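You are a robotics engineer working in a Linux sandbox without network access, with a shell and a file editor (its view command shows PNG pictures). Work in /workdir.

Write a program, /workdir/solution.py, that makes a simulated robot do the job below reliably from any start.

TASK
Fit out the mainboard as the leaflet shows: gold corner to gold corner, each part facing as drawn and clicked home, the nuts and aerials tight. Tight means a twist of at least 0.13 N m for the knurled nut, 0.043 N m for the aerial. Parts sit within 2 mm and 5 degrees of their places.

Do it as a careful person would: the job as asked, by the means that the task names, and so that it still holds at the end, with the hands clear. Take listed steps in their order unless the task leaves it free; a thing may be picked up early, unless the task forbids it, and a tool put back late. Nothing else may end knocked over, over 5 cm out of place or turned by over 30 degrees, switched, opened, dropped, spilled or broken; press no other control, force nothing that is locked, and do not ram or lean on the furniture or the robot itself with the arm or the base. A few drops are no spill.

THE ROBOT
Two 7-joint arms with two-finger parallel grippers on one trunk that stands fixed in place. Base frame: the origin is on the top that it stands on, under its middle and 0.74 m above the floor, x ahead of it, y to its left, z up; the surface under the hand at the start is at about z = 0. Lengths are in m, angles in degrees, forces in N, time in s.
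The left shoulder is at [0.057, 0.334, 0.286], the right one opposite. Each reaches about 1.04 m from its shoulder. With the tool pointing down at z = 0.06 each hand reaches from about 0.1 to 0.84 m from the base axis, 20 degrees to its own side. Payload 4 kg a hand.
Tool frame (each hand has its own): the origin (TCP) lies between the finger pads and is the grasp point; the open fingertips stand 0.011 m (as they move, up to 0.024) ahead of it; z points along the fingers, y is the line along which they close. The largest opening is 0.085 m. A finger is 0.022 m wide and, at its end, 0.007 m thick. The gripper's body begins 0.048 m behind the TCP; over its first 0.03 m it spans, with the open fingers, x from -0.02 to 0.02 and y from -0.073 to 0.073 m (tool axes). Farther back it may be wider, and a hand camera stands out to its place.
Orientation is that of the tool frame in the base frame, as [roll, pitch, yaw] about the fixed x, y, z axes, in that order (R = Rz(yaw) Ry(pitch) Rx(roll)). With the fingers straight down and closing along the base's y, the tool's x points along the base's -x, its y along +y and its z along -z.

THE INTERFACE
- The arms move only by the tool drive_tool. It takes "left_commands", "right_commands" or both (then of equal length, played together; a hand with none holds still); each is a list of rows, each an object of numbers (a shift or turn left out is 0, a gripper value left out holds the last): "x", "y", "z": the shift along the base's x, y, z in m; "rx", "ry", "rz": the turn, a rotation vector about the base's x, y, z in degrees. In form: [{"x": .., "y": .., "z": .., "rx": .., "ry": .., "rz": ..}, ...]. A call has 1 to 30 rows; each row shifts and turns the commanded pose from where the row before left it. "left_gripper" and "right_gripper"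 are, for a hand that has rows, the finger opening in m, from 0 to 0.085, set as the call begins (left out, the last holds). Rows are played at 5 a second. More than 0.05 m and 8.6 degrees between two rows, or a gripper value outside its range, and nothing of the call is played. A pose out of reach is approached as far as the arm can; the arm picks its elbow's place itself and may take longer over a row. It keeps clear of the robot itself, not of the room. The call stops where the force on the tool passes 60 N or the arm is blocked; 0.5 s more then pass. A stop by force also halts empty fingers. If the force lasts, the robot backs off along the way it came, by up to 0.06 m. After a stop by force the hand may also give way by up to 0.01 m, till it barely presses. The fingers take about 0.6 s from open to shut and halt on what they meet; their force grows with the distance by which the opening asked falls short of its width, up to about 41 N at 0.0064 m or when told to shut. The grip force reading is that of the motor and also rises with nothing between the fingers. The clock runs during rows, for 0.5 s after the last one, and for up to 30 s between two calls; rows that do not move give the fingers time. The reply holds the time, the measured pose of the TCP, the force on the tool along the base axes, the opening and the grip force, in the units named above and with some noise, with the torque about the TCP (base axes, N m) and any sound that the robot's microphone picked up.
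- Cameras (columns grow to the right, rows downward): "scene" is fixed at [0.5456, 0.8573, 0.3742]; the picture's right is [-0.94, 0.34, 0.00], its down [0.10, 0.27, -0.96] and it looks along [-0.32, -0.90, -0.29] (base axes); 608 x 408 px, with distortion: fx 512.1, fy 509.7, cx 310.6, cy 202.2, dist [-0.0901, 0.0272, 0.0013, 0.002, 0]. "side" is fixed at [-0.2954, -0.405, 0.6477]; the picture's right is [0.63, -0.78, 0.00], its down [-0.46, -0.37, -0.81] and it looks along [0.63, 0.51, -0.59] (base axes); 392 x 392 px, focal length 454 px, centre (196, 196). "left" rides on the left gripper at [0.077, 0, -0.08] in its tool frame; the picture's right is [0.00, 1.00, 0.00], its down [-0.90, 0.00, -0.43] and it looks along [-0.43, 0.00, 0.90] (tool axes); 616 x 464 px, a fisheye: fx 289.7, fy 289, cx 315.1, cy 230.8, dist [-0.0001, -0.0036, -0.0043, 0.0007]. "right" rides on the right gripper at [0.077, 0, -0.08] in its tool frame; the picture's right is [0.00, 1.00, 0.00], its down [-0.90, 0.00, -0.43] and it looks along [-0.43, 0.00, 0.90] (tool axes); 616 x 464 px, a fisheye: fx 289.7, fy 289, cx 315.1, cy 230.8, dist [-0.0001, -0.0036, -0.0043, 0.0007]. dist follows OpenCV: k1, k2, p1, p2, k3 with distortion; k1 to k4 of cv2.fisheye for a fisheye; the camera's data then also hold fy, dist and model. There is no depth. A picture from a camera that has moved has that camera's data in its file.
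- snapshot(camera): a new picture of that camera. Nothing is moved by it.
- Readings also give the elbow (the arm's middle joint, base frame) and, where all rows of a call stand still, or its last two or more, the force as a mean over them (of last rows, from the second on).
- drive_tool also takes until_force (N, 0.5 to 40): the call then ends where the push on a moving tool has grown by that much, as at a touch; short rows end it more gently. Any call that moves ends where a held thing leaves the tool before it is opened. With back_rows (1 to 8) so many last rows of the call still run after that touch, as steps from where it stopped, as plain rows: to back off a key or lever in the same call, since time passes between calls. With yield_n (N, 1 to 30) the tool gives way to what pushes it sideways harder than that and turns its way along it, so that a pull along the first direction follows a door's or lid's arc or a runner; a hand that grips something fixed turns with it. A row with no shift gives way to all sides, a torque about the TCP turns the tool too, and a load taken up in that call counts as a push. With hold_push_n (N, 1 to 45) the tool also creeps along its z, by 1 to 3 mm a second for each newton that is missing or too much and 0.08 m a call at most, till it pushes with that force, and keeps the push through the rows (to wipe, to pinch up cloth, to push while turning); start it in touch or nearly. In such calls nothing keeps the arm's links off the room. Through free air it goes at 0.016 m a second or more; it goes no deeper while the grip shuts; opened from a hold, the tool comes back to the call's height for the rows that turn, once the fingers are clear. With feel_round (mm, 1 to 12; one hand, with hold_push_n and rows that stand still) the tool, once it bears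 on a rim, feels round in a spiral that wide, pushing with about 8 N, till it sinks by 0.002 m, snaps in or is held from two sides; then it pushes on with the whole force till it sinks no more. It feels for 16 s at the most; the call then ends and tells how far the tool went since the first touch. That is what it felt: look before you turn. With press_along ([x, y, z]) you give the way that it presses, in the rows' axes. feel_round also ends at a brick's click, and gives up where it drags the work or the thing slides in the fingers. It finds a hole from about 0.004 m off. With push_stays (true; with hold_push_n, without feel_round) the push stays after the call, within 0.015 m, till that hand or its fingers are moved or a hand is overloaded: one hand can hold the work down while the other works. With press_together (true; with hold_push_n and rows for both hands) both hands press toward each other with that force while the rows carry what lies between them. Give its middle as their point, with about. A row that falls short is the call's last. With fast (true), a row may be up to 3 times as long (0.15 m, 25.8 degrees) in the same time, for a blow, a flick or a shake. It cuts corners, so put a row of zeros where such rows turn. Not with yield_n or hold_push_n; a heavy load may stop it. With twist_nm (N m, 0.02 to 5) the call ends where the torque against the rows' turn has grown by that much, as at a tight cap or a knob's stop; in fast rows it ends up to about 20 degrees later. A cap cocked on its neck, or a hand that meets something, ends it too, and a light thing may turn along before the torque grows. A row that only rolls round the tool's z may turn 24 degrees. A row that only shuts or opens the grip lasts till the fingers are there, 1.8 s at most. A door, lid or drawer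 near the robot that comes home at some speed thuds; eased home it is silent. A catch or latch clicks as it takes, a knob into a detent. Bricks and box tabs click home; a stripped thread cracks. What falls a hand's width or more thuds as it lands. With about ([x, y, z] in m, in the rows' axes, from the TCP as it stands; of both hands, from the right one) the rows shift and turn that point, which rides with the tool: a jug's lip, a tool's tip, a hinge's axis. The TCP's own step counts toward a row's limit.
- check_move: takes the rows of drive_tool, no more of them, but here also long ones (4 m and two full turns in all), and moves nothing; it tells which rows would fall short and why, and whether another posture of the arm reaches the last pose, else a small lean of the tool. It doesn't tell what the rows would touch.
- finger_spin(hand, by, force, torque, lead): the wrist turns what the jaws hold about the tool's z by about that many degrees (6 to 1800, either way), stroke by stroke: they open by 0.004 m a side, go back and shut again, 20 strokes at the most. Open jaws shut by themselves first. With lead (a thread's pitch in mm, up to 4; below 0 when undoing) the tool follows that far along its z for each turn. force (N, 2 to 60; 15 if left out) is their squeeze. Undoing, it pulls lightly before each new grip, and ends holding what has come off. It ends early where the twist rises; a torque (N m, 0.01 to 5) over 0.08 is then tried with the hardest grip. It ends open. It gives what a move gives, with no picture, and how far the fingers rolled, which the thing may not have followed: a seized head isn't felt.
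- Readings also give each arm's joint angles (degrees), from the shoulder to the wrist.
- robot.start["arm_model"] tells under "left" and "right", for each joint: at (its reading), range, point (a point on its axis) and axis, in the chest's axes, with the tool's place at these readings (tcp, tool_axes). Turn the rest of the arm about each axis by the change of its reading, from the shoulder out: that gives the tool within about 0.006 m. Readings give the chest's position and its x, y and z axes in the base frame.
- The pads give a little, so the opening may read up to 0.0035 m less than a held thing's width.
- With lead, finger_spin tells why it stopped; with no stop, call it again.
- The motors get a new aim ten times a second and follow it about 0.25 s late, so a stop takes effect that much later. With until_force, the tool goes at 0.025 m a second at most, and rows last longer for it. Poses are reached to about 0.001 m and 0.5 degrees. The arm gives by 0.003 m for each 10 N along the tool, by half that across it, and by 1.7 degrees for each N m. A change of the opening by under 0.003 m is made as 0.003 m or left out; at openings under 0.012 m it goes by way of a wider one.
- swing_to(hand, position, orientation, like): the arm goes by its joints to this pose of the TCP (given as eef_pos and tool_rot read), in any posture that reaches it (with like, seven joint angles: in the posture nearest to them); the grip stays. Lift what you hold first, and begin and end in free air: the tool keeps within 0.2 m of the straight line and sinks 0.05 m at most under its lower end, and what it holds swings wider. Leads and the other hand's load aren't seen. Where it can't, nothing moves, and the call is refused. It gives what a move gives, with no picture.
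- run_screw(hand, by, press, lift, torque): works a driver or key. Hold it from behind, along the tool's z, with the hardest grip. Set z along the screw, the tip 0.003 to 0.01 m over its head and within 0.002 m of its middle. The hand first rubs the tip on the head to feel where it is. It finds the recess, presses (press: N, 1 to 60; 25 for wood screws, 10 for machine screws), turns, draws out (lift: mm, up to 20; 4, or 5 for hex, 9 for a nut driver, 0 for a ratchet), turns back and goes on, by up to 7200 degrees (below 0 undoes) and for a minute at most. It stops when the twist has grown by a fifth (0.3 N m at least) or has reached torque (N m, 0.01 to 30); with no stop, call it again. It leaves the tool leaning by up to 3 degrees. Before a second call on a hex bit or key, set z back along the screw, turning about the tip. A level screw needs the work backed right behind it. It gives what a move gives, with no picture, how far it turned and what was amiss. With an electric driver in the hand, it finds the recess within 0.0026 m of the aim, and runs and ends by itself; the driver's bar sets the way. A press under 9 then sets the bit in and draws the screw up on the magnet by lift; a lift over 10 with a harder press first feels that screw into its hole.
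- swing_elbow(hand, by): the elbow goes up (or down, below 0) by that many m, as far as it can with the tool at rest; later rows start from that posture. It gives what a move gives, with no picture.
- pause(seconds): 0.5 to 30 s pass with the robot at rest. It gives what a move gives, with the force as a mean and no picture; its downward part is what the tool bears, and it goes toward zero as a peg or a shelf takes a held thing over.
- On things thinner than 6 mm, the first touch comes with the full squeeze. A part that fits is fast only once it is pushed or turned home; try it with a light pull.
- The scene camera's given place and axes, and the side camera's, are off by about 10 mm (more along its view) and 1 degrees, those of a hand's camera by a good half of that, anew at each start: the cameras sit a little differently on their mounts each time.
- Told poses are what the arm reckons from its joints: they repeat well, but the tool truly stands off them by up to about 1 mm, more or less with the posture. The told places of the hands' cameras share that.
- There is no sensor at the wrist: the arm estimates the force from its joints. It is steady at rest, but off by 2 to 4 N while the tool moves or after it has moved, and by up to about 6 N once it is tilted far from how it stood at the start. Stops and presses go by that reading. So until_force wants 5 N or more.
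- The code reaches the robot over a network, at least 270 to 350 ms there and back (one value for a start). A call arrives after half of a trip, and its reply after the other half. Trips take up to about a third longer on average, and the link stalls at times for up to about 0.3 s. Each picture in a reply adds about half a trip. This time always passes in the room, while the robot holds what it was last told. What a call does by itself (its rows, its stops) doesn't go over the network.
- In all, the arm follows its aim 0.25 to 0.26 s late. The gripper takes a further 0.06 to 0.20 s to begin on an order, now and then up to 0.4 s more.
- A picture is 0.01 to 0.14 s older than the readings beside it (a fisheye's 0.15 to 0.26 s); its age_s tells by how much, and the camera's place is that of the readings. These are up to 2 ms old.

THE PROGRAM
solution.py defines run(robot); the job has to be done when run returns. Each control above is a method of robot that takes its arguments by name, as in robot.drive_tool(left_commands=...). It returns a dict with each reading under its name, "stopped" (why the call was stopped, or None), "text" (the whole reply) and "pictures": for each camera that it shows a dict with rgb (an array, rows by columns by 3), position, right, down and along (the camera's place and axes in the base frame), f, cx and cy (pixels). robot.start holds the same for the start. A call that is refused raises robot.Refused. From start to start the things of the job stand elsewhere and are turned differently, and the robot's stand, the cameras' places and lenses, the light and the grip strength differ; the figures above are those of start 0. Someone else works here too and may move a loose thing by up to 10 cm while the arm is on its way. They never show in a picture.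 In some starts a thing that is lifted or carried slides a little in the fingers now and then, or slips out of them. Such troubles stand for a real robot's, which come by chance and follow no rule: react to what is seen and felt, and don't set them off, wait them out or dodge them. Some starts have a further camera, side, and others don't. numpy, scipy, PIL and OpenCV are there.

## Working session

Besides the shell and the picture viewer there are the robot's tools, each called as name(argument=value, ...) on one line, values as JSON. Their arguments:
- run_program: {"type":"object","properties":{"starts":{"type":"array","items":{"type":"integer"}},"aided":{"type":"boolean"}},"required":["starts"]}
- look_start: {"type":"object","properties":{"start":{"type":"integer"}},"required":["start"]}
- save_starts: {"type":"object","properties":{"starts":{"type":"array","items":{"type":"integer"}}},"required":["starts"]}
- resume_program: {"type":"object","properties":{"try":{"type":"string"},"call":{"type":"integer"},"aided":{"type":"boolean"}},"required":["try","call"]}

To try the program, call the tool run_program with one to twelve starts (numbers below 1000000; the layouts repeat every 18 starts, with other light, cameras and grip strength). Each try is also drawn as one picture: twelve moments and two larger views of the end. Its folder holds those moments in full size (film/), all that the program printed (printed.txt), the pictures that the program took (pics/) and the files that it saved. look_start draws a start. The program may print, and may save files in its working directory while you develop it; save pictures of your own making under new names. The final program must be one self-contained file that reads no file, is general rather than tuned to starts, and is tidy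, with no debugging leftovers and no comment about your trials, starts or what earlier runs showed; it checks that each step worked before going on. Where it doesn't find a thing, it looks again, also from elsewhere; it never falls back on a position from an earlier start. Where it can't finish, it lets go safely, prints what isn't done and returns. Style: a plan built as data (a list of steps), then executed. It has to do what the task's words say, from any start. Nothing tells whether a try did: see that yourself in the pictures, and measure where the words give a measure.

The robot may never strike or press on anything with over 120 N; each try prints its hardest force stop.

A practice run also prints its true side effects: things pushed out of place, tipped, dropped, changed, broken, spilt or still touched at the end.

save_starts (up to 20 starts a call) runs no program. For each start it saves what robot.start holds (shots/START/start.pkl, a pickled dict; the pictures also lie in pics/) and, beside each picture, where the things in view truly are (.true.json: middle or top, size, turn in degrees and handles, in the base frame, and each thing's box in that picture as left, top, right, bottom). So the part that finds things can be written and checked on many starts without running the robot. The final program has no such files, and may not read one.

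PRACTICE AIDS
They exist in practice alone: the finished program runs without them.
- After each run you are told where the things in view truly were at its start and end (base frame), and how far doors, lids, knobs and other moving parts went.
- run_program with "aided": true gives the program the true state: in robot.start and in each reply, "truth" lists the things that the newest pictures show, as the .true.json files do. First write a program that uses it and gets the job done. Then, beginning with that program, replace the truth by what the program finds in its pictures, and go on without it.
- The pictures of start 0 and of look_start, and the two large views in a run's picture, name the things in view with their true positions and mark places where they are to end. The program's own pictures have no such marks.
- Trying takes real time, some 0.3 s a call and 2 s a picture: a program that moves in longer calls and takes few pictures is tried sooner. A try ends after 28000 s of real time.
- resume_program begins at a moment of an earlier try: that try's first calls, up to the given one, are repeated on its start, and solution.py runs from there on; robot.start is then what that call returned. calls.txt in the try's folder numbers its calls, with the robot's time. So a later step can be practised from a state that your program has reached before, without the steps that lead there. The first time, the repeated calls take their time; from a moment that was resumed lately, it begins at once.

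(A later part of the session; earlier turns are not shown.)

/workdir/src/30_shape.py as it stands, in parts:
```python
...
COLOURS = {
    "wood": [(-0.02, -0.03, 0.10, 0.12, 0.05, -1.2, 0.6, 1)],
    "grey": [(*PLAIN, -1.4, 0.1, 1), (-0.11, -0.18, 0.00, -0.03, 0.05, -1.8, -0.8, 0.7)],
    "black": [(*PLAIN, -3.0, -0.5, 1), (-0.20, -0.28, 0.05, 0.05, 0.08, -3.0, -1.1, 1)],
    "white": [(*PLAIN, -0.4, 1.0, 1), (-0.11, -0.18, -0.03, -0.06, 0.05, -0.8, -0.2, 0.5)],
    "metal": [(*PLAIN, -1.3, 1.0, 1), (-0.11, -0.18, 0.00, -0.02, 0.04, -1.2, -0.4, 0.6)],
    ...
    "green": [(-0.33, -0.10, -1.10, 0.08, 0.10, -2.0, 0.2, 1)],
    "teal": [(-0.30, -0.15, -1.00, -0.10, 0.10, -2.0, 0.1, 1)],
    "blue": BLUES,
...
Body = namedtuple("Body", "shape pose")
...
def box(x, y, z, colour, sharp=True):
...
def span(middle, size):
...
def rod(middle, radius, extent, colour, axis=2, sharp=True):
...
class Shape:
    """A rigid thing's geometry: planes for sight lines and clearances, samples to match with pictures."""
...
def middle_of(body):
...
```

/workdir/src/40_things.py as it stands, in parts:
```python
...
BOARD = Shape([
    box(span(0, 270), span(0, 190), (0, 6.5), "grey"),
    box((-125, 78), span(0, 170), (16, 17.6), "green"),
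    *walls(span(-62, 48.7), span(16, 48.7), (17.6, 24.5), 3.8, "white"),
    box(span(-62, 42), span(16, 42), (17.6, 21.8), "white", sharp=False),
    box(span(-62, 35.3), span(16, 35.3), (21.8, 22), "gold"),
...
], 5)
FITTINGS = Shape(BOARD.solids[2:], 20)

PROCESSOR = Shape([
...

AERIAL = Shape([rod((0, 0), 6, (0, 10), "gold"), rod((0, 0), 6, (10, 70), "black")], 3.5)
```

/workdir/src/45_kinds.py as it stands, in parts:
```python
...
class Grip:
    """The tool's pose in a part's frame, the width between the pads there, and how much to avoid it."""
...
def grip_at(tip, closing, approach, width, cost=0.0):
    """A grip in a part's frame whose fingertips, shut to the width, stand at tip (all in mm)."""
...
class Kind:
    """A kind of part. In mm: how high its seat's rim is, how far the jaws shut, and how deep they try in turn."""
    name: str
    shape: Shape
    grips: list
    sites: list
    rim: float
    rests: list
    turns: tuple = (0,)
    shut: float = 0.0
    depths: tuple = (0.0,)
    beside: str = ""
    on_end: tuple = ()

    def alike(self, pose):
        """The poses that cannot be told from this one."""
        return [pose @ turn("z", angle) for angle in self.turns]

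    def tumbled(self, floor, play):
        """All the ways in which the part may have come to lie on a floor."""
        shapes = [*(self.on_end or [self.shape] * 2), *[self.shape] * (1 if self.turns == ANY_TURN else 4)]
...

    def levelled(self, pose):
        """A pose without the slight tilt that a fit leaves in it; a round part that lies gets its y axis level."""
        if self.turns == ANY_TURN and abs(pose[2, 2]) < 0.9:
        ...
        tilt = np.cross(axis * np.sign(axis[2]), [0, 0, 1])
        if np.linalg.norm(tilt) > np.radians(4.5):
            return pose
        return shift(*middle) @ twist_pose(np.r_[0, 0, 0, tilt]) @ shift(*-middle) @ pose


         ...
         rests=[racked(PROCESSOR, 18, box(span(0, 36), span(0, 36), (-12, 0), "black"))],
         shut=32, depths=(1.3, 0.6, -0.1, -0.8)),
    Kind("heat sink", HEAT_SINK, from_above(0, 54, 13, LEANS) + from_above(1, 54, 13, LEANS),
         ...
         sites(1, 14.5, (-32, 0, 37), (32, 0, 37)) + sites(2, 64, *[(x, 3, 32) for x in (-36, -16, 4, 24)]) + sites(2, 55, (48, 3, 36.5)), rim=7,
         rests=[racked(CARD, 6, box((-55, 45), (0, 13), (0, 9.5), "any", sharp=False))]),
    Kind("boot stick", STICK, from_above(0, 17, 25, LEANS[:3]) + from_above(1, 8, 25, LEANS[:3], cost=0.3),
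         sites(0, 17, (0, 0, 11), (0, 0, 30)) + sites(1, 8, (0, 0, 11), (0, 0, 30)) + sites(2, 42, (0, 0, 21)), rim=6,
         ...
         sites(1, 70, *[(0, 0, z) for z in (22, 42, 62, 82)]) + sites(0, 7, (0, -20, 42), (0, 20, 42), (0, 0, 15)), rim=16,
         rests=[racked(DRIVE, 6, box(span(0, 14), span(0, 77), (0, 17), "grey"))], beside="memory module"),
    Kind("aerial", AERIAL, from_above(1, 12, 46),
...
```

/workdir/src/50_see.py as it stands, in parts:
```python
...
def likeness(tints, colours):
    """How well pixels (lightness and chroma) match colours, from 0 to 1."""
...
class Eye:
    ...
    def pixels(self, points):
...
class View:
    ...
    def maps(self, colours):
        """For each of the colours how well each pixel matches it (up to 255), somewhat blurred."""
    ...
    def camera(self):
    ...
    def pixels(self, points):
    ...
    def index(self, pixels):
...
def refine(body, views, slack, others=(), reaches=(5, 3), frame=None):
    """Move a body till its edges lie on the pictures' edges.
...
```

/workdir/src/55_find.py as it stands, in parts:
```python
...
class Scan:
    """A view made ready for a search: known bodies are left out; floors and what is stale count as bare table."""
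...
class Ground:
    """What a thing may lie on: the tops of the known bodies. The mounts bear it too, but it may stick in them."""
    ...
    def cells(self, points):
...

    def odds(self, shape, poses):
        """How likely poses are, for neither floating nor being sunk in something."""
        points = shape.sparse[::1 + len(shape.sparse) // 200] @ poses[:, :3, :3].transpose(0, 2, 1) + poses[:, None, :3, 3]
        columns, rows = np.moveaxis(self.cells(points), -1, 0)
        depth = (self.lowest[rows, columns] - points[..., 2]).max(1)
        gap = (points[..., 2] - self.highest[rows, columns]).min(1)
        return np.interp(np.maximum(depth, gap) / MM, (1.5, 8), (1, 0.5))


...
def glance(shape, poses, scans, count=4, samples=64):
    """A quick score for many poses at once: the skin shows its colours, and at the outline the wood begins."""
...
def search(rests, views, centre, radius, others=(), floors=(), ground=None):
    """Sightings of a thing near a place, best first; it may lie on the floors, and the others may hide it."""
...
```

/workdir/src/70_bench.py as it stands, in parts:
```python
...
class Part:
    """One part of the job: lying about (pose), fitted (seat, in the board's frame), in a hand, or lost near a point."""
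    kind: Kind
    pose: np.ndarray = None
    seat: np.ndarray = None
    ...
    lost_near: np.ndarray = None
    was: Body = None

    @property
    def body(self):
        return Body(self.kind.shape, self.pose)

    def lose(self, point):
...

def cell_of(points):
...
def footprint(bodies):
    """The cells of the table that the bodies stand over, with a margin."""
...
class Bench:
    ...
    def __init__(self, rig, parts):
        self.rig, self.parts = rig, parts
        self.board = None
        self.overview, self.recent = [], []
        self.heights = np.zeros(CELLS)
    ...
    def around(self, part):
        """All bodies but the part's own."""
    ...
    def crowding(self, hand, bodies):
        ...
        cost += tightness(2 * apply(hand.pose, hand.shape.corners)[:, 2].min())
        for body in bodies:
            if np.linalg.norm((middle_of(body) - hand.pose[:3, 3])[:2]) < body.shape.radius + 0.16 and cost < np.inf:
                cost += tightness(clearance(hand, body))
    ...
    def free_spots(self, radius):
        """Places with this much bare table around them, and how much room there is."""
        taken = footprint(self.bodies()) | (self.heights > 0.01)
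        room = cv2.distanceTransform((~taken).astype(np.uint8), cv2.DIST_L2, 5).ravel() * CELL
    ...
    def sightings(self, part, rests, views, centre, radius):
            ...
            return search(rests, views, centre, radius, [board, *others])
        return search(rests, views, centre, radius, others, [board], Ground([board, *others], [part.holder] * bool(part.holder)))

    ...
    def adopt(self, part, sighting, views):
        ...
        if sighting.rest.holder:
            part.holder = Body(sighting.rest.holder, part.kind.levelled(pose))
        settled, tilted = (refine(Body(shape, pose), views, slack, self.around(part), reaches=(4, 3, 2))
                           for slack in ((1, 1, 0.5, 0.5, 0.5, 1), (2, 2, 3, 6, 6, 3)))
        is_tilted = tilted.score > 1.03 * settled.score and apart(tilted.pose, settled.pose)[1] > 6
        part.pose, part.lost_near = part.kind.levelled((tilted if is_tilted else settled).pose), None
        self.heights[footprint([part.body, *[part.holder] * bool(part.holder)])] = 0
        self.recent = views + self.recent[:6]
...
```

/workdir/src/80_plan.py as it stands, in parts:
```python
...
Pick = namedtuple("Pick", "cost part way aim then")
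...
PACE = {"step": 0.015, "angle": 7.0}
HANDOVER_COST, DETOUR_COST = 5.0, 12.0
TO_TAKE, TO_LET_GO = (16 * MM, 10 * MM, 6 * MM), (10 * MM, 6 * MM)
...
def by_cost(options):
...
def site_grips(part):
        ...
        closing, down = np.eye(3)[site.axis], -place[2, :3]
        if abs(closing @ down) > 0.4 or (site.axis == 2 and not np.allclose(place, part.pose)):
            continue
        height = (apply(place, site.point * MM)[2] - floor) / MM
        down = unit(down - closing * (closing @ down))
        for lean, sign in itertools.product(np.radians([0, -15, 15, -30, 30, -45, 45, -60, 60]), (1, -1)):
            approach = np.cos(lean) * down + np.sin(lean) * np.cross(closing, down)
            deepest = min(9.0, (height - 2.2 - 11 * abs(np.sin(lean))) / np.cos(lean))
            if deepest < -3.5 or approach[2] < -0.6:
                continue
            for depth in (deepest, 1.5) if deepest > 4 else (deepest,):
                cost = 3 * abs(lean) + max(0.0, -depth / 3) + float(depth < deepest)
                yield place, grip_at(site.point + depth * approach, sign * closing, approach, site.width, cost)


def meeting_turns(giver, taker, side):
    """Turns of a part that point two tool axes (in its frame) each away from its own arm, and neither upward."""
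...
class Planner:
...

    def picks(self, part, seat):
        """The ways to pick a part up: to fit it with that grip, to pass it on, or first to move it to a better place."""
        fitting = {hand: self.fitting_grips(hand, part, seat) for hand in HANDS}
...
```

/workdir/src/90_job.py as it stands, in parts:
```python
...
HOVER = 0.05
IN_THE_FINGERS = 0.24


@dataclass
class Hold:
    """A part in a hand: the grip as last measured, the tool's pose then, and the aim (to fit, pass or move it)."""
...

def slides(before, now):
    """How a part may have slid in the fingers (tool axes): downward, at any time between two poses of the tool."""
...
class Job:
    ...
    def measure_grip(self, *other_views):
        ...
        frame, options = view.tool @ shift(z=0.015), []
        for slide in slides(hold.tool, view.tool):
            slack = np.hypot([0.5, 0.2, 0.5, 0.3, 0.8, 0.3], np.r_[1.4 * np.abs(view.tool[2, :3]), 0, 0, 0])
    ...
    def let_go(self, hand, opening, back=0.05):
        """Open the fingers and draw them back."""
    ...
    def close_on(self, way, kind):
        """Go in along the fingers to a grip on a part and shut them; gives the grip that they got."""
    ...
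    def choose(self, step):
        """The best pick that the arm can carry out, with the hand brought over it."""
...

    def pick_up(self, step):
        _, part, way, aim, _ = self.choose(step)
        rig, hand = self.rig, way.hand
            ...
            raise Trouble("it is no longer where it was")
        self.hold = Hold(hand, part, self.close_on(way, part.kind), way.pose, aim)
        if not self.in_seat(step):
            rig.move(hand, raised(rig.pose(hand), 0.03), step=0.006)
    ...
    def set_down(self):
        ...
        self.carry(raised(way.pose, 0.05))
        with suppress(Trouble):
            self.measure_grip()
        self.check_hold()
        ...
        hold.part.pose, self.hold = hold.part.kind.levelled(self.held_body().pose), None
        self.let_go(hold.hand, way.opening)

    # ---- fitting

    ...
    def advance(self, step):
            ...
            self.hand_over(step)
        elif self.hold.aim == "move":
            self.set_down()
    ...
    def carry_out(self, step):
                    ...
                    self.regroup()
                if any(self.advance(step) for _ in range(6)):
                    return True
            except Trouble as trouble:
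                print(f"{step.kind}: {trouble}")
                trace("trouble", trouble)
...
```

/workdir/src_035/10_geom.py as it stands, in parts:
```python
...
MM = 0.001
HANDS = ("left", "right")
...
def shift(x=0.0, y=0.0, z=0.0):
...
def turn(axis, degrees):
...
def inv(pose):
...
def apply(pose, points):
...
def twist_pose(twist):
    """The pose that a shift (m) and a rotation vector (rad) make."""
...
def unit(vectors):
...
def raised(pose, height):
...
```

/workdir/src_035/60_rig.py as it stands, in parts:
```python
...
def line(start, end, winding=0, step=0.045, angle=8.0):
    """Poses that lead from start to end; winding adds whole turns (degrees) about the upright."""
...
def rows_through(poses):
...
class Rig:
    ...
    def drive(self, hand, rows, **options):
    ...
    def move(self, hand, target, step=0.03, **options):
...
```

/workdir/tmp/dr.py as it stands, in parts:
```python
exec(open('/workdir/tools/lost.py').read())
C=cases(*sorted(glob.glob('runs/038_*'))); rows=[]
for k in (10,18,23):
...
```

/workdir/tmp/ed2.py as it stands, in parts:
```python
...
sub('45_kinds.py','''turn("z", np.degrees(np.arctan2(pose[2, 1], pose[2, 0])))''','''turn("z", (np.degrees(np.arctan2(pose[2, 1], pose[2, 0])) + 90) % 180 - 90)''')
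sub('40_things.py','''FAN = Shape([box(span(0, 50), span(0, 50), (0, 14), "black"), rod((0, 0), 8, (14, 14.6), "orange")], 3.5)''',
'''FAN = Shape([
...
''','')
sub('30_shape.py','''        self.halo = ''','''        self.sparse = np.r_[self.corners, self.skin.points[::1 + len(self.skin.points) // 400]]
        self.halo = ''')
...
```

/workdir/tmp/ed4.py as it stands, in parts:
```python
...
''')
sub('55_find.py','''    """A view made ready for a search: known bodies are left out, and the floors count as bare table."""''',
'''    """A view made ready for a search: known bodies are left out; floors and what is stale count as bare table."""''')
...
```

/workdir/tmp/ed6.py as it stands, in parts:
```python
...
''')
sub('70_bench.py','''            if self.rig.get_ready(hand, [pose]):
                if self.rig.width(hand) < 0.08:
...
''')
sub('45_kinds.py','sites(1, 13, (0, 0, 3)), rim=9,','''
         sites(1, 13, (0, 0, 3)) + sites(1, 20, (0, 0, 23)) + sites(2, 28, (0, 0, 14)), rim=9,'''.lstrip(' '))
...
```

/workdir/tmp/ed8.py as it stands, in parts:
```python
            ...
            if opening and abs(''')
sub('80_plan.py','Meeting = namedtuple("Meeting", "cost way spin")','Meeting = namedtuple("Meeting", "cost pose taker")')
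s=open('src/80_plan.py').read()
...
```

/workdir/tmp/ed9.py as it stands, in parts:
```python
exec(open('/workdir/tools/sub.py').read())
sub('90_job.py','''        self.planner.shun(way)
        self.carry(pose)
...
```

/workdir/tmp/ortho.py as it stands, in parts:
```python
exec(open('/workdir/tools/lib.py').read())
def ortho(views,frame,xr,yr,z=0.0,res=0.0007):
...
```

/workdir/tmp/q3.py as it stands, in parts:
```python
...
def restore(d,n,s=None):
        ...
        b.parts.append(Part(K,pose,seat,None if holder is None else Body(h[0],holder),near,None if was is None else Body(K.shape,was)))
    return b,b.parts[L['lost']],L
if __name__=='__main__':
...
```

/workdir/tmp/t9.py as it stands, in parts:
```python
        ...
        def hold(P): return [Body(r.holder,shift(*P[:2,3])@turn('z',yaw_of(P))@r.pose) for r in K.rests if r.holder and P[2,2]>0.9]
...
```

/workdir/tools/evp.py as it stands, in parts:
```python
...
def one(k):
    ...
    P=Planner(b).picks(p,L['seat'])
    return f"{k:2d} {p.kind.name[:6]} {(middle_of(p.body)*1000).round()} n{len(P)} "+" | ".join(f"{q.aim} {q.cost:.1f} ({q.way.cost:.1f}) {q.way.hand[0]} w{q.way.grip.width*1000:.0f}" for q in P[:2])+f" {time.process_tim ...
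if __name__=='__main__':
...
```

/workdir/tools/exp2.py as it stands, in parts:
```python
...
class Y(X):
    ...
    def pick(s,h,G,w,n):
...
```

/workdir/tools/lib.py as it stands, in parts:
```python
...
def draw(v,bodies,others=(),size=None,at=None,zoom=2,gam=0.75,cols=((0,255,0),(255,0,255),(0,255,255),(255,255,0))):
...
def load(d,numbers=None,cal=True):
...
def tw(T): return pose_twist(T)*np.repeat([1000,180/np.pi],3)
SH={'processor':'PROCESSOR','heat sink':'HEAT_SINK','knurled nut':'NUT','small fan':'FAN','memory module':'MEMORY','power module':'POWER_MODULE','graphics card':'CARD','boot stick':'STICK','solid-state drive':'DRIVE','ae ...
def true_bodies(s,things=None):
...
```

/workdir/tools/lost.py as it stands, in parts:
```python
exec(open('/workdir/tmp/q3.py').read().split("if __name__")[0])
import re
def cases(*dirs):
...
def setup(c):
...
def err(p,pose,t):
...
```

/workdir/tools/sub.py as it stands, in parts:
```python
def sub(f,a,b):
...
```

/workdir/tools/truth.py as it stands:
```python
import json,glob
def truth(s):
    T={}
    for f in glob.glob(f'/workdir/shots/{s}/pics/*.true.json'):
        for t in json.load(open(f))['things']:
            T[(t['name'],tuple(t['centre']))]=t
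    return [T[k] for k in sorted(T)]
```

View /workdir/tmp/a.png

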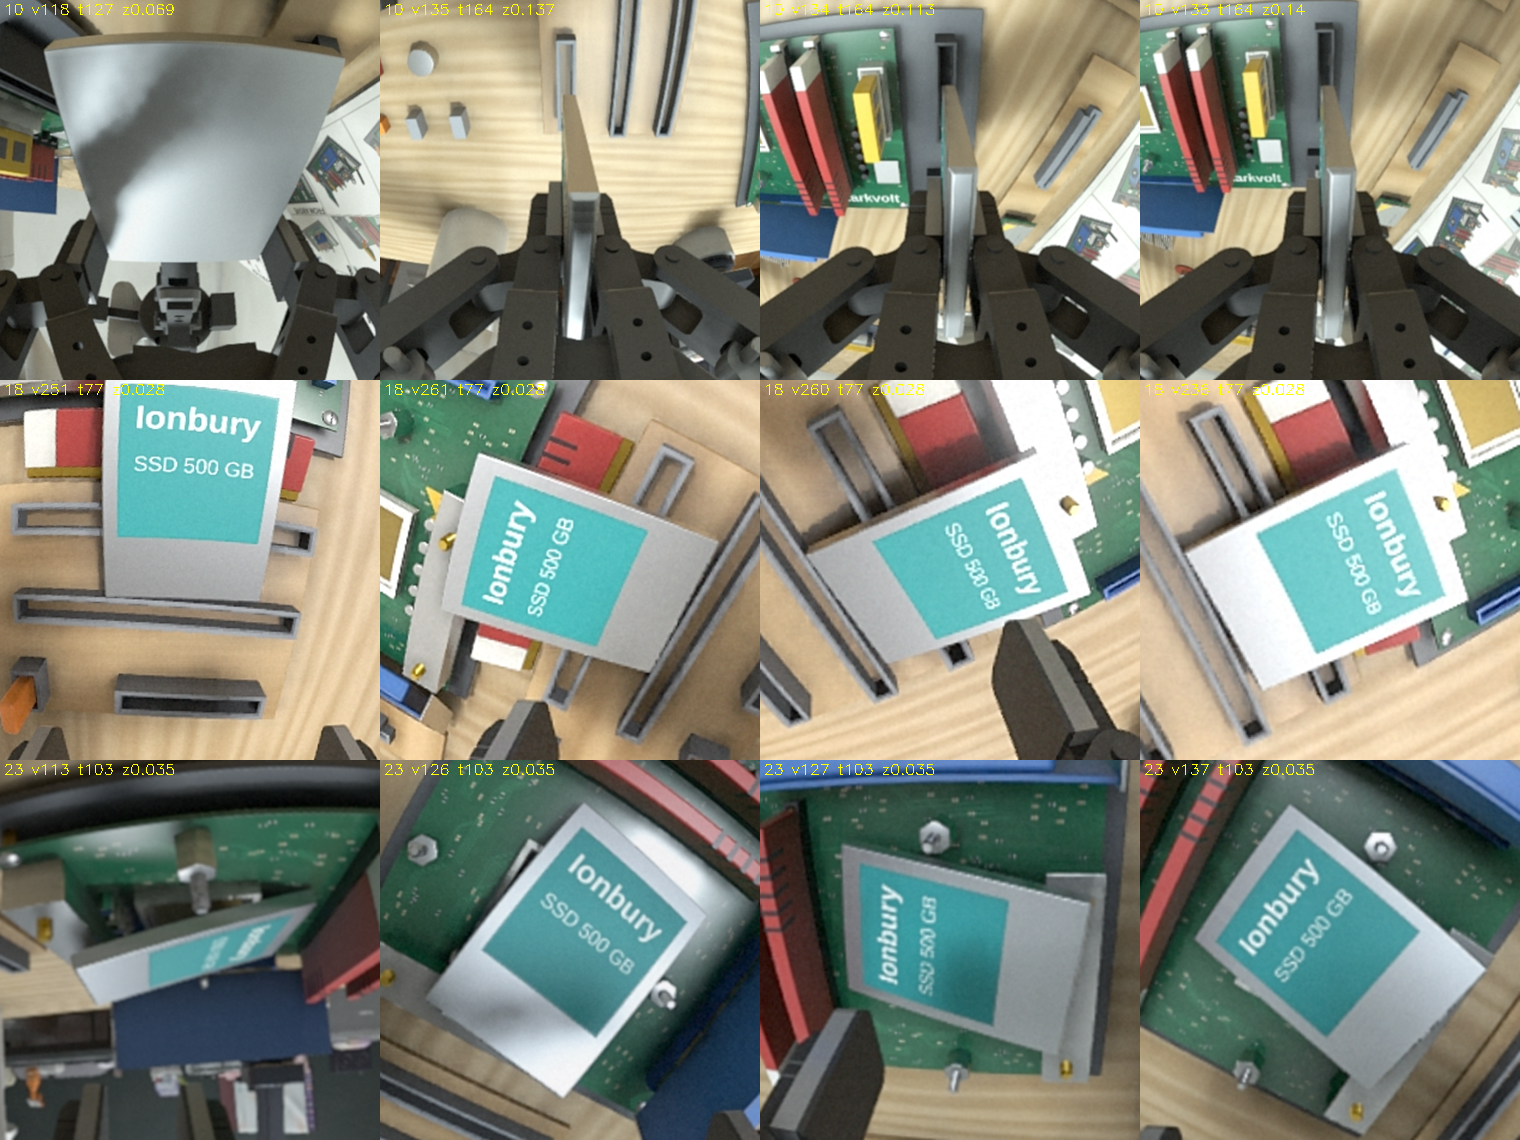

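```bash
cd /workdir; export OMP_NUM_THREADS=1; cat > tmp/dr2.py <<'E'
exec(open('/workdir/tools/lib.py').read())
for d,ns in (('runs/038_start3',(251,261,260,236)),('runs/038_start4',(113,126,127,137))):
    V=load(d,list(range(0,16))+list(ns))[16:]
    for v in V:
        t=[t for t in v.truth if t['name']=='solid-state drive'][0]; c=v.pixels(np.array(t['centre'])).astype(int)
        T=v.tints[c[1]-30:c[1]+30,c[0]-30:c[0]+30].reshape(-1,3).astype(float); m=T[:,1]<-0.45; g=T[:,1]>-0.25
        print(d,v.number,np.percentile(T[m],(10,50,90),axis=0).T.round(2).tolist(),likeness(T[m],list(COLOURS).index('teal')).mean().round(2), np.median(T[g],0),likeness(T[g],list(COLOURS).index('mirror')).mean().round(2))
E
python3 tmp/dr2.py; awk '/^STEP.*drive/,/^STEP.*stick/' runs/038_start1/log.txt | grep -v '^    \|^  look\|^AGAIN\|^BOARD' | cut -c1-230 | head -40
```

```text
runs/038_start3 251 [[-0.27, -0.23, -0.06], [-1.12, -1.06, -0.72], [-0.29, -0.28, -0.28]] 0.17 [nan nan nan] nan
runs/038_start3 261 [[-0.35, -0.3, -0.0], [-1.27, -1.21, -0.7], [-0.29, -0.28, -0.28]] 0.07 [-0.05 -0.2  -0.26] 0.86
runs/038_start3 260 [[-0.09, -0.05, 0.18], [-1.11, -1.02, -0.64], [-0.29, -0.29, -0.28]] 0.16 [ 0.22 -0.18 -0.3 ] 0.92
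runs/038_start3 236 [[-0.05, -0.01, 0.17], [-1.0, -0.91, -0.6], [-0.3, -0.29, -0.28]] 0.19 [ 0.49 -0.17 -0.29] 0.92
runs/038_start4 113 [[-1.16, 0.05, 0.22], [-0.91, -0.81, -0.47], [-0.61, -0.29, -0.28]] 0.18 [-0.52 -0.2  -0.15] 0.36
runs/038_start4 126 [[-0.14, 0.07, 0.33], [-0.92, -0.89, -0.62], [-0.3, -0.29, -0.28]] 0.17 [ 0.59 -0.2  -0.31] 0.86
runs/038_start4 127 [[-0.78, -0.37, -0.09], [-1.31, -1.26, -0.74], [-0.3, -0.29, -0.27]] 0.06 [-0.05 -0.22 -0.26] 0.73
runs/038_start4 137 [[-0.38, -0.24, 0.08], [-1.17, -1.11, -0.66], [-0.3, -0.29, -0.28]] 0.12 [ 0.2  -0.18 -0.29] 0.94
STEP Step(kind='drive', seat=(110, 40, 10), action='click', amount=30)
PICK drive 1.6 1.6 left 23 [0.27 0.21 0.1 ] [ 0.  0. -1.] fit
FIT hover drive v107 s0.79 o0.70 c0.90 at [272. 211.  56.] err [-0.6  0.6 -0.5] yaw -0 tilt 0/0
CARRY 20 [0] [13.9  13.9  13.64 14.27 14.27]
DROP drive 11 20 [324.  67.  95.] 
TROUBLE forced drop
FIND drive v[114, 115, 110, 111, 112, 113] guess 0.70 close 0.67 o0.50 c0.85 at [262.  59.  22.] err [ 0.4  0.4 -0.9] yaw -1 tilt 114/66
FOUND drive 12s at [262.  59.  22.] err [ 0.2  0.4 -1. ] yaw -0 tilt 114/66
PICK drive 5.7 0.4 left 85 [0.26 0.09 0.02] [-0.  0. -1.] pass
FIT hover drive v116 s0.78 o0.68 c0.90 at [261.  59.  22.] err [-0.8  0.1 -1. ] yaw -1 tilt 114/66
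MEETING 0.3 [0.41 0.06 0.04] [ 0.    0.84 -0.55] [ 0.   -0.84 -0.55]
CARRY 37 [0] [5.87 7.36 9.22 9.69 9.73 8.84 7.26 8.1  8.87 9.24]
FIT held 0.58 [0.58 0.39 0.29 0.24 0.18 0.11 0.07] d[-0.59 -0.04  0.11  0.02 -0.23 -0.29] drive v118 s0.52 o0.29 c0.94 at [408.  22.  70.] err [-0.7  0.8  1.5] yaw -0 tilt 57/127
FIT taker [-0.43  0.74  0.69] drive v117 s0.43 o0.25 c0.74 at [408.  23.  71.] err [-1.2  1.5  2.2] yaw -2 tilt 56/127
CARRY 57 [0] [ 9.72 10.36 15.78 19.21 19.74 17.68 16.15 16.5  16.73 15.44 13.96 14.11 14.21 14.23 16.22]
FIT held 0.49 [0.45 0.39 0.45 0.49 0.49 0.45 0.44] d[-0.18  0.13  7.99 -0.02 -0.06  0.17] drive v119 s0.52 o0.33 c0.81 at [345.   2. 108.] err [ 0.3  0.3 -0.5] yaw 0 tilt 0/179
FIT held 0.54 [0.54 0.47 0.46 0.46 0.44 0.43 0.43] d[-0.04  0.07 -0.05 -0.02  0.08  0.11] drive v120 s0.54 o0.35 c0.82 at [347.   3.  89.] err [-0.1  0.3 -1. ] yaw -1 tilt 0/179
GAP -1.5 (0.3)
GAP -9.6
GAP -10.0
CARRY 8 [0] [13.85 15.1 ]
FIT held 0.47 [0.46 0.47 0.42 0.41 0.41 0.41 0.37] d[-0.11  0.09 -3.49 -0.01 -0.48  0.03] drive v121 s0.50 o0.32 c0.78 at [346.   3. 121.] err [ 0.1  1.2 -5.4] yaw -0 tilt 1/180
FIT held 0.53 [0.53 0.53 0.47 0.44 0.42 0.42 0.41] d[-0.01  0.01 -0.44 -0.08 -0.13  0.05] drive v122 s0.53 o0.37 c0.77 at [346.   3.  89.] err [ 0.3  0.3 -4.7] yaw -1 tilt 1/179
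GAP -6.4 (0.4)
GAP -12.6
GAP -12.8
CARRY 8 [0] [13.36 14.75]
FIT held 0.50 [0.5  0.49 0.47 0.47 0.47 0.43 0.4 ] d[-0.01  0.06 -0.26  0.05  0.04 -0.01] drive v123 s0.50 o0.32 c0.78 at [346.   3. 118.] err [ -0.5   2.4 -11.1] yaw -0 tilt 0/179
FIT held 0.50 [0.5  0.5  0.47 0.44 0.43 0.41 0.38] d[ 0.01  0.03 -0.11 -0.03  0.02  0.01] drive v124 s0.50 o0.33 c0.77 at [346.   3.  90.] err [  0.1   2.3 -11.3] yaw -0 tilt 1/179
GAP 4.5 (0.3)
GAP -13.6
GAP -14.5
TROUBLE it does not go home
CARRY 20 [0] [13.27 14.73 14.48 13.95 14.21]
FIT held 0.58 [0.58 0.55 0.55 0.54 0.55 0.53 0.52] d[ 0.03  0.04  0.33  0.02  0.04 -0.13] drive v125 s0.58 o0.37 c0.92 at [273. 210. 106.] err [  3.8  -0.6 -17.5] yaw 0 tilt 0/164
PICK drive 3.5 1.5 left 23 [0.28 0.21 0.1 ] [-0.24  0.   -0.97] fit
FIT hover drive v128 s0.44 o0.37 c0.52 at [273. 210.  53.] err [ -0.3   0.5 -12.1] yaw 0 tilt 0/161
CARRY 20 [0] [14.09 14.09 13.83 14.52 14.52]
FIT held 0.42 [0.42 0.39 0.4  0.4  0.38 0.37 0.36] d[-0.09 -0.08  0.17  0.12 -0.17 -0.06] drive v129 s0.42 o0.23 c0.77 at [347.   4. 116.] err [ -1.   -0.  -12.7] yaw -0 tilt 0/161
FIT held 0.45 [0.45 0.42 0.42 0.41 0.4  0.4  0.38] d[ 0.02 -0.02  0.17 -0.06 -0.11 -0.08] drive v130 s0.45 o0.27 c0.75 at [346.   3.  88.] err [ -0.9   0.  -11.9] yaw -0 tilt 0/162
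numpy/_core/fromnumeric.py:3860: RuntimeWarning: Mean of empty slice.
  return _methods._mean(a, axis=axis, dtype=dtype,
numpy/_core/_methods.py:136: RuntimeWarning: invalid value encountered in divide
  ret = um.true_divide(
/workdir/tmp/dr2.py:7: RuntimeWarning: Mean of empty slice.
  print(d,v.number,np.percentile(T[m],(10,50,90),axis=0).T.round(2).tolist(),likeness(T[m],list(COLOURS).index('teal')).mean().round(2), np.median(T[g],0),likeness(T[g],list(COLOURS).index('mirror')).mean().round(2))
numpy/_core/_methods.py:144: RuntimeWarning: invalid value encountered in scalar divide
  ret = ret.dtype.type(ret / rcount)
```

```bash
cd /workdir; cp -r src src_038; head -5 runs/038_start0/calls.txt | cut -c1-200; cat tools/sub.py; grep -n 'Ground\|FITTINGS' src/*.py | cut -c1-120; python3 - <<'E'
exec(open('/workdir/tools/sub.py').read())
sub('30_shape.py','''    "teal": [(-0.30, -0.15, -1.00, -0.10, 0.10, -2.0, 0.1, 1)],''','''    "teal": [(-0.30, -0.15, -1.00, -0.10, 0.10, -2.0, 0.1, 1), (-0.50, -0.28, -1.30, -0.28, 0.08, -1.5, 0.4, 1)],''')
sub('40_things.py','''FITTINGS = Shape(BOARD.solids[2:], 20)
''','')
sub('40_things.py','''AERIAL = Shape([rod((0, 0), 6, (0, 10), "gold"), rod((0, 0), 6, (10, 70), "black")], 3.5)
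''','''AERIAL = Shape([rod((0, 0), 6, (0, 10), "gold"), rod((0, 0), 6, (10, 70), "black")], 3.5)

# The two wooden racks, each in the frame of a part that stands in it.
CARD_RACK = Shape([box((-92, 127), (-19, 30), (-6, 0), "wood")], 5)
DRIVE_RACK = Shape([box((-20, 104), (-55, 194), (-6, 0), "wood"), box(span(84, 17), span(150, 58), (0, 8), "grey")], 5)
''')
sub('45_kinds.py','''    """A kind of part. In mm: how high its seat's rim is, how far the jaws shut, and how deep they try in turn."""''',
'''    """A kind of part. In mm: how high its seat's rim is, how far the jaws shut, and how deep they try in turn.

    mark is the normal of a face that has to be seen to tell which way round the part is."""''')
sub('45_kinds.py','''    on_end: tuple = ()
''','''    on_end: tuple = ()
    rack: Shape = None
    mark: tuple = ()
''')
sub('45_kinds.py','''    def levelled(self, pose):
        """A pose without the slight tilt that a fit leaves in it; a round part that lies gets its y axis level."""''','''    def levelled(self, pose, most=4.5):
        """A pose without its tilt, if that is slight (degrees); a round part that lies gets its y axis level."""''')
sub('45_kinds.py','''        if np.linalg.norm(tilt) > np.radians(4.5):
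            return pose
        return shift(*middle) @ twist_pose(np.r_[0, 0, 0, tilt]) @ shift(*-middle) @ pose''','''        angle = np.arcsin(np.linalg.norm(tilt))
        if angle > np.radians(most):
            return pose
        return shift(*middle) @ twist_pose(np.r_[0, 0, 0, angle * unit(tilt)]) @ shift(*-middle) @ pose''')
sub('45_kinds.py','''shut=32, depths=(1.3, 0.6, -0.1, -0.8)),''','''shut=32, depths=(1.3, 0.6, -0.1, -0.8), mark=(0, 0, 1)),''')
sub('45_kinds.py','''"any", sharp=False))]),
    Kind("boot''','''"any", sharp=False))], rack=CARD_RACK),
    Kind("boot''')
sub('45_kinds.py','''(0, 17), "grey"))], beside="memory module"),''','''(0, 17), "grey"))], beside="memory module",
         rack=DRIVE_RACK, mark=(-1, 0, 0)),''')

sub('55_find.py','''    def odds(self, shape, poses):
        """How likely poses are, for neither floating nor being sunk in something."""
        points = shape.sparse[::1 + len(shape.sparse) // 200] @ poses[:, :3, :3].transpose(0, 2, 1) + poses[:, None, :3, 3]
        columns, rows = np.moveaxis(self.cells(points), -1, 0)
        depth = (self.lowest[rows, columns] - points[..., 2]).max(1)
        gap = (points[..., 2] - self.highest[rows, columns]).min(1)
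''','''    def under(self, points, table):
        columns, rows = np.moveaxis(self.cells(points), -1, 0)
        return table[rows, columns]

    @cached_property
    def room(self):
        """How far each cell is from anything that stands on the table."""
        return cv2.distanceTransform(np.uint8(self.highest < MM), cv2.DIST_L2, 5) * self.CELL

    def odds(self, shape, poses):
        """How likely poses are, for neither floating nor being sunk in something."""
        points = shape.sparse[::1 + len(shape.sparse) // 200] @ poses[:, :3, :3].transpose(0, 2, 1) + poses[:, None, :3, 3]
        depth = (self.under(points, self.lowest) - points[..., 2]).max(1)
        gap = (points[..., 2] - self.under(points, self.highest)).min(1)
''')

sub('70_bench.py','''    """One part of the job: lying about (pose), fitted (seat, in the board's frame), in a hand, or lost near a point."""''',
'''    """One part of the job: lying about (pose), fitted (seat, in the board's frame), in a hand, or lost near a point.

    It is doubtful while the face with its mark has not been seen."""''')
sub('70_bench.py','''    was: Body = None

''','''    was: Body = None
    doubtful: bool = False

''')
sub('70_bench.py','''        self.board = None
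        self.overview''','''        self.board, self.racks = None, []
        self.overview''')
sub('70_bench.py','''        for body in bodies:
            if np.linalg.norm((middle_of(body) - hand''','''        for body in (*bodies, *self.racks):
            if np.linalg.norm((middle_of(body) - hand''')
sub('70_bench.py','''taken = footprint(self.bodies()) |''','''taken = footprint(self.bodies() + self.racks) |''')
sub('70_bench.py','''        return search(rests, views, centre, radius, others, [board], Ground([board, *others], [part.holder] * bool(part.holder)))''',
'''        ground = Ground([board, *others, *self.racks], [part.holder] * bool(part.holder))
        return search(rests, views, centre, radius, others, [board], ground)''')
sub('70_bench.py','''            part.holder = Body(sighting.rest.holder, part.kind.levelled(pose))
''','''            part.holder = Body(sighting.rest.holder, part.kind.levelled(pose))
            if part.kind.rack and all(rack.shape is not part.kind.rack for rack in self.racks):
                self.racks.append(Body(part.kind.rack, part.holder.pose))
''')
sub('70_bench.py','''        self.heights[footprint([part.body,''','''        sights = unit([view.camera[:3, 3] - middle_of(part.body) for view in views]) @ part.pose[:3, :3]
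        part.doubtful = bool(part.kind.mark) and (sights @ part.kind.mark).max() < 0.1
        self.heights[footprint([part.body,''')

sub('80_plan.py','''HANDOVER_COST, DETOUR_COST = 5.0, 12.0''','''HANDOVER_COST, SLIDE_COST, DETOUR_COST = 5.0, 3.0, 12.0''')
sub('80_plan.py','''        if abs(closing @ down) > 0.4 or (site.axis == 2 and not np.allclose(place, part.pose)):
            continue
        height = (apply(place, site.point * MM)[2] - floor) / MM
        down = unit(down - closing * (closing @ down))
        for lean, sign in itertools.product(np.radians([0, -15, 15, -30, 30, -45, 45, -60, 60]), (1, -1)):
            approach = np.cos(lean) * down + np.sin(lean) * np.cross(closing, down)
            deepest = min(9.0, (height - 2.2 - 11 * abs(np.sin(lean))) / np.cos(lean))
            if deepest < -3.5 or approach[2] < -0.6:
                continue
            for depth in (deepest, 1.5) if deepest > 4 else (deepest,):
                cost = 3 * abs(lean) + max(0.0, -depth / 3) + float(depth < deepest)
''','''        slant = abs(closing @ down)
        if slant > 0.87 or (site.axis == 2 and not np.allclose(place, part.pose)):
            continue
        height = (apply(place, site.point * MM)[2] - floor) / MM - 2.2 - (site.width / 2 + 7) * slant
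        steepest = unit(down - closing * (closing @ down))
        for lean, sign in itertools.product(np.radians([0, -15, 15, -30, 30, -45, 45, -60, 60]), (1, -1)):
            approach = np.cos(lean) * steepest + np.sin(lean) * np.cross(closing, steepest)
            deepest = min(9.0, (height - 11 * abs(np.cross(closing, approach) @ down)) / (approach @ down))
            if deepest < -3.5 or approach[2] < -0.6:
                continue
            for depth in (deepest, 1.5) if deepest > 4 else (deepest,):
                cost = 3 * abs(lean) + 2 * slant + min(0.0, depth) ** 2 / 2 + float(depth < deepest)
''')
sub('80_plan.py','''def meeting_turns(''','''def presses(part):
    """Poses of the tool with nearly shut fingers standing on a part, at a few places along its longest level axis."""
    shape, pose = part.body
    axis = (shape.size * (1 - 2 * np.abs(pose[2, :3]))).argmax()
    along, points = unit(pose[:3, axis] * [1, 1, 0]), apply(pose, shape.cloud)
    for offset, sign, spin in itertools.product((0, -0.25, 0.25), (1, -1), (0, 90)):
        spot = middle_of(part.body) + offset * shape.size[axis] * along
        spot[2] = points[np.linalg.norm((points - spot)[:, :2], axis=1) < 13 * MM, 2].max(initial=0)
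        grip = grip_at(spot / MM, sign * turn("z", spin)[:3, :3] @ along, (0, 0, -1), 6, 6 * abs(offset) + spin / 90)
        yield pose, Grip(inv(pose) @ grip.pose, grip.width, grip.cost)


def meeting_turns(''')
sub('80_plan.py','''    def picks(self, part, seat):
        """The ways to pick a part up: to fit it with that grip, to pass it on, or first to move it to a better place."""''',
'''    def freer_places(self, part):
        """Poses to which a part can be slid past the things around it to have more room, the best first."""
        ground, points = Ground(self.bench.around(part) + self.bench.racks), apply(part.pose, part.kind.shape.sparse)
        lengths, options = np.arange(0, 0.125, 0.005), []
        for heading in range(0, 360, 10):
            steps = np.outer(lengths, turn("z", heading)[:3, 0])
            swept = points + steps[:, None]
            depth = (np.maximum(ground.under(swept, ground.lowest), self.bench.heights[cell_of(swept)]) - swept[..., 2]).max(1)
            room = np.minimum(ground.under(swept, ground.room), 0.025)
            gain = room.mean(1) + room.min(1) - room[0].mean() - room[0].min() - 0.1 * lengths
            gain[np.maximum.accumulate(depth) > max(depth[0], 0) + 2 * MM] = 0
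            options.append((gain.max(), shift(*steps[gain.argmax()]) @ part.pose))
        return [place for gain, place in sorted(options, key=lambda option: -option[0]) if gain > MM]

    def slides(self, part, seat):
        """The best way to slide a part clear, if there is one; it costs what taking it will cost after that."""
        bodies, options = self.bench.around(part), list(presses(part))
        starts = by_cost(way for hand in HANDS for way in self.ways(hand, options, bodies, (TO_TAKE[-1],)))
        for place, start in itertools.product(self.freer_places(part)[:8], starts[:4]):
            between = [(pose, start.grip) for pose in line(part.pose, place, step=0.025)]
            ways = self.ways(start.hand, between, bodies, (TO_TAKE[-1],))
            if len(ways) == len(between):
                pose, flat = part.pose, part.kind.levelled(place, 60)
                part.pose = raised(flat, -apply(flat, part.kind.shape.corners)[:, 2].min())
                later = min((pick.cost for pick in self.grasps(part, seat)), default=2 * DETOUR_COST)
                part.pose = pose
                return [Pick(start.cost + SLIDE_COST + later, part, start, "slide", ways[0]._replace(place=place))]
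        return []

    def picks(self, part, seat):
        """The ways to go about taking a part, best first; one that is hard to get at may be slid clear first."""
        picks = self.grasps(part, seat)
        if picks and picks[0].way.cost < SLIDE_COST:
            return picks
        return by_cost(picks + self.slides(part, seat))

    def grasps(self, part, seat):
        """The ways to pick a part up: to fit it with that grip, to pass it on, or first to move it to a better place."""''')

sub('90_job.py','''def slides(before, now):''','''def slippages(before, now):''')
sub('90_job.py','''in slides(hold.tool''','''in slippages(hold.tool''')
sub('90_job.py','''        _, part, way, aim, _ = self.choose(step)''','''        _, part, way, aim, then = self.choose(step)''')
sub('90_job.py','''        self.hold = Hold(hand, part, self.close_on(way, part.kind), way.pose, aim)
''','''        if aim == "slide":
            self.slide(part, way, then)
            return
        self.hold = Hold(hand, part, self.close_on(way, part.kind), way.pose, aim)
''')
sub('90_job.py','''    def pick_up(self, step):''','''    def slide(self, part, start, end):
        """Press the fingertips lightly on a part and draw it along the table."""
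        rig, hand = self.rig, start.hand
        part.lose(apply(end.place, part.kind.shape.middle))
        rig.move(hand, raised(start.pose, 0.012))
        rig.move(hand, raised(start.pose, -0.02), step=0.003, until_force=6)
        here = rig.pose(hand)
        there = shift(*(end.place - start.place)[:2, 3]) @ here
        rig.drive(hand, rows_through([here, *line(here, there, step=0.004)]), hold_push_n=8, press_along=[0, 0, -1])
        rig.move(hand, raised(rig.pose(hand), HOVER))

    def pick_up(self, step):''')
sub('90_job.py','''        self.let_go(hold.hand, way.opening)

    # ---- fitting''','''        if hold.part.doubtful:
            hold.part.lose(middle_of(hold.part.body))
        self.let_go(hold.hand, way.opening)

    # ---- fitting''')
sub('90_job.py','''elif self.hold.aim == "move":''','''elif self.hold.aim == "move" or self.hold.part.doubtful:''')
sub('90_job.py','''for _ in range(6)):''','''for _ in range(8)):''')
sub('90_job.py','''            except Trouble as trouble:
                print(f"{step.kind}: {trouble}")''','''            except MISCHANCES as trouble:
                print(f"{step.kind}: {trouble}")''')
sub('90_job.py','''            with suppress(Trouble):
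                action()''','''            with suppress(*MISCHANCES):
                action()''')
sub('90_job.py','''IN_THE_FINGERS = 0.24
''','''IN_THE_FINGERS = 0.24
MISCHANCES = (Trouble, ValueError, IndexError, cv2.error)
''')
E
cat >> tmp/q3.py <<'E'
E
python3 - <<'E'
s=open('/workdir/tmp/q3.py').read()
s=s.replace("    return b,b.parts[L['lost']],L","    b.racks=[Body(p.kind.rack,p.holder.pose) for p in b.parts if p.kind.rack and p.holder]\n    return b,b.parts[L['lost']],L")
open('/workdir/tmp/q3.py','w').write(s)
E
export OMP_NUM_THREADS=1 OPENBLAS_NUM_THREADS=1; python3 tools/ev.py '038_*' 4 10 18 23; sed -i 's/w{q.way.grip.width\*1000:.0f}"/w{q.way.grip.width*1000:.0f} {(q.then.place-p.pose)[:2,3]*1000 if q.aim==chr(115)+chr(108)+chr(105)+chr(100)+chr(101) else str()}"/' tools/evp.py; python3 tools/evp.py '038_*'
```

```text
1 1.3 s drive_tool
2 9.1 s swing_to
3 17.1 s swing_to
4 17.4 s check_move
5 19.1 s drive_tool
def sub(f,a,b):
    f='/workdir/src/'+f if '/' not in f else f
    s=open(f).read(); assert s.count(a)==1,(f,s.count(a),a); open(f,'w').write(s.replace(a,b))
src/40_things.py:26:FITTINGS = Shape(BOARD.solids[2:], 20)
src/55_find.py:25:class Ground:
src/70_bench.py:223:        return search(rests, views, centre, radius, others, [board], Ground([board, *others], [part.
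 4 038_0/307 drive    z 19 t  90 | #0 r0.72 e 1.3    0 other 0.48 | close r0.72 e 0.5   -0 yaw    0 (true r0.72) 9s
10 038_1/110 drive    z 23 t  66 | #0 r0.70 e 0.8   -0 other 0.45 | close r0.67 e 1.1   48 yaw   -0 (true r0.43) 9s
18 038_3/228 drive    z 28 t  77 | #15 r0.00 e12.4    1 other 0.38 | close r0.31 e15.1    9 yaw   27 (true none) 9s
23 038_4/105 drive    z 35 t 103 | #0 r0.67 e 0.7    0 other 0.36 | close r0.68 e 0.6    0 yaw    0 (true r0.68) 11s
 0 memory [282. 235.   3.] n1 slide 13.4 (2.5) r w6 [ -6.84 -18.79] 9s
 1 memory [268. 259.  15.] n1 slide 17.1 (2.7) r w6 [-34.47   6.08] 9s
 2 power  [377. 142.   5.] n8 pass 6.3 (0.0) l w51  | pass 6.3 (0.0) l w51  7s
 3 graphi [462. 124.  40.] n16 fit 2.4 (0.4) l w14  | fit 2.4 (1.2) l w14  0s
 4 drive [310.  19.  19.] n1 slide 9.5 (0.0) l w6 [ 39.33 108.06] 7s
 5 memory [292. 119.  25.] n78 fit 1.2 (0.6) l w7  | fit 1.4 (1.3) r w7  1s
 6 memory [305. 130.  22.] n8 pass 8.4 (0.7) l w34  | pass 8.9 (0.7) l w34  7s
 7 memory [303. 136.  22.] n8 pass 8.7 (1.0) l w34  | pass 9.0 (1.2) l w34  7s
 8 power  [501. 231.   5.] n8 pass 6.0 (0.0) l w51  | pass 6.0 (0.0) l w51  7s
 9 graphi [452. -36.  47.] n16 fit 1.8 (0.9) r w14  | fit 2.0 (0.0) r w14  0s
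10 drive [262.  59.  22.] n8 pass 6.4 (0.2) l w70  | pass 6.5 (0.1) l w70  8s
11 boot s [360. 208.  39.] n8 pass 10.9 (0.1) l w17  | pass 11.3 (0.1) l w17  12s
12 aerial [291. 127.  28.] n8 pass 8.7 (0.4) l w12  | pass 8.9 (0.5) l w12  10s
13 aerial [357.  85.  34.] n48 fit 1.2 (0.0) l w12  | fit 1.2 (0.0) l w12  0s
14 memory [295.  88.   7.] n1 slide 11.2 (0.1) l w6 [-120.    0.] 8s
15 memory [314. -29.  26.] n13 pass 14.7 (8.0) r w34  | pass 15.5 (8.0) r w34  8s
16 power  [390. 171.  11.] n13 slide 12.6 (3.0) l w6 [  0. 110.] | pass 15.4 (6.5) l w38  14s
17 graphi [411.  -3.  20.] n0  1s
18 drive [272.  99.  26.] n8 pass 7.9 (1.9) l w70  | pass 8.3 (2.2) l w70  6s
19 memory [293. 174.  22.] n66 fit 1.9 (1.1) l w7  | fit 2.0 (1.9) l w7  1s
20 memory [288. 181.  22.] n8 pass 9.9 (0.4) l w34  | pass 10.4 (0.4) l w34  7s
21 power  [495. 233.   4.] n8 pass 7.9 (0.0) l w51  | pass 8.0 (0.1) l w51  6s
22 graphi [261.  78.  41.] n12 pass 12.8 (1.8) l w64  | pass 12.8 (2.8) l w64  6s
23 drive [279.  62.  35.] n8 pass 8.8 (2.0) r w70  | pass 8.9 (1.1) l w70  7s
24 boot s [ 263. -121.   17.] n5 move 14.3 (2.0) r w8  | move 14.7 (2.4) l w8  3s
25 aerial [325. 184.  24.] n8 pass 9.5 (2.4) r w12  | pass 9.8 (2.5) r w12  7s
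26 aerial [383. 254.  22.] n8 pass 9.2 (0.3) l w12  | pass 9.4 (1.0) l w12  7s
```

```bash
cd /workdir; export OMP_NUM_THREADS=1 OPENBLAS_NUM_THREADS=1; cat > tmp/r6.py <<'E'
exec(open('/workdir/tools/lost.py').read())
C=cases(*sorted(glob.glob('runs/038_*'))); c=C[18]
b,p,L,A,K,t,V=setup(c); kind=p.kind; T=np.array(t['centre']); print(t, p.lost_near, c)
board,*others=b.bodies(but=p); ground=Ground([board,*others,*b.racks],[p.holder])
best=None
for yaw in range(0,360,6):
    P=shift(*T)@turn('z',yaw)@turn('y',t['tilt'])@shift(*-kind.shape.middle)
    f=refine(Body(kind.shape,P),A[:4],(2,2,2,3,3,3),[*others,board])
    if best is None or f.score>best.score: best=f
print(best.score,best.outline,best.colour,err(p,best.pose,t))
scans=[Scan(v,[kind.shape],others,[board]) for v in A[:4]]
print([glance(kind.shape,best.pose[None],[s]) for s in scans],ground.odds(kind.shape,best.pose[None]))
ims=[]
for v,s in zip(A[:4],scans):
    im=draw(v,[Body(kind.shape,best.pose)],size=200,at=T,zoom=2); c0=v.pixels(T); x0=int(np.clip(c0[0]-100,0,416)); y0=int(np.clip(c0[1]-100,0,264))
    m=np.dstack([s.maps[s.layer[list(COLOURS).index(n)]] for n in ('mirror','teal','wood')])*s.clear[...,None]
    ims.append(np.vstack([im,cv2.resize(np.uint8(m[y0:y0+200,x0:x0+200]),None,fx=2,fy=2)]))
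cv2.imwrite('tmp/a.png',np.hstack(ims))
E
python3 tmp/r6.py
```

```text
{'name': 'solid-state drive', 'centre': [0.284, 0.107, 0.028], 'size': [0.007, 0.07, 0.1], 'yaw': -90.0, 'tilt': 77, 'foot_top_z': [0.013, 0.043]} [0.29 0.12 0.09] {'d': 'runs/038_start3', 'n': 228, 'again': [(228, 1), (229, 7), (230, 13), (231, 15)], 'close': [[232, 233], [234, 235], [236, 237]], 'name': '038_3/228 drive'}
0.744598434383221 0.6293262960742019 0.8809846846453293 (np.float64(0.793071903233854), np.float64(-0.24723358291740283))
[array([0.]), array([0.]), array([0.]), array([0.])] [1.]
```

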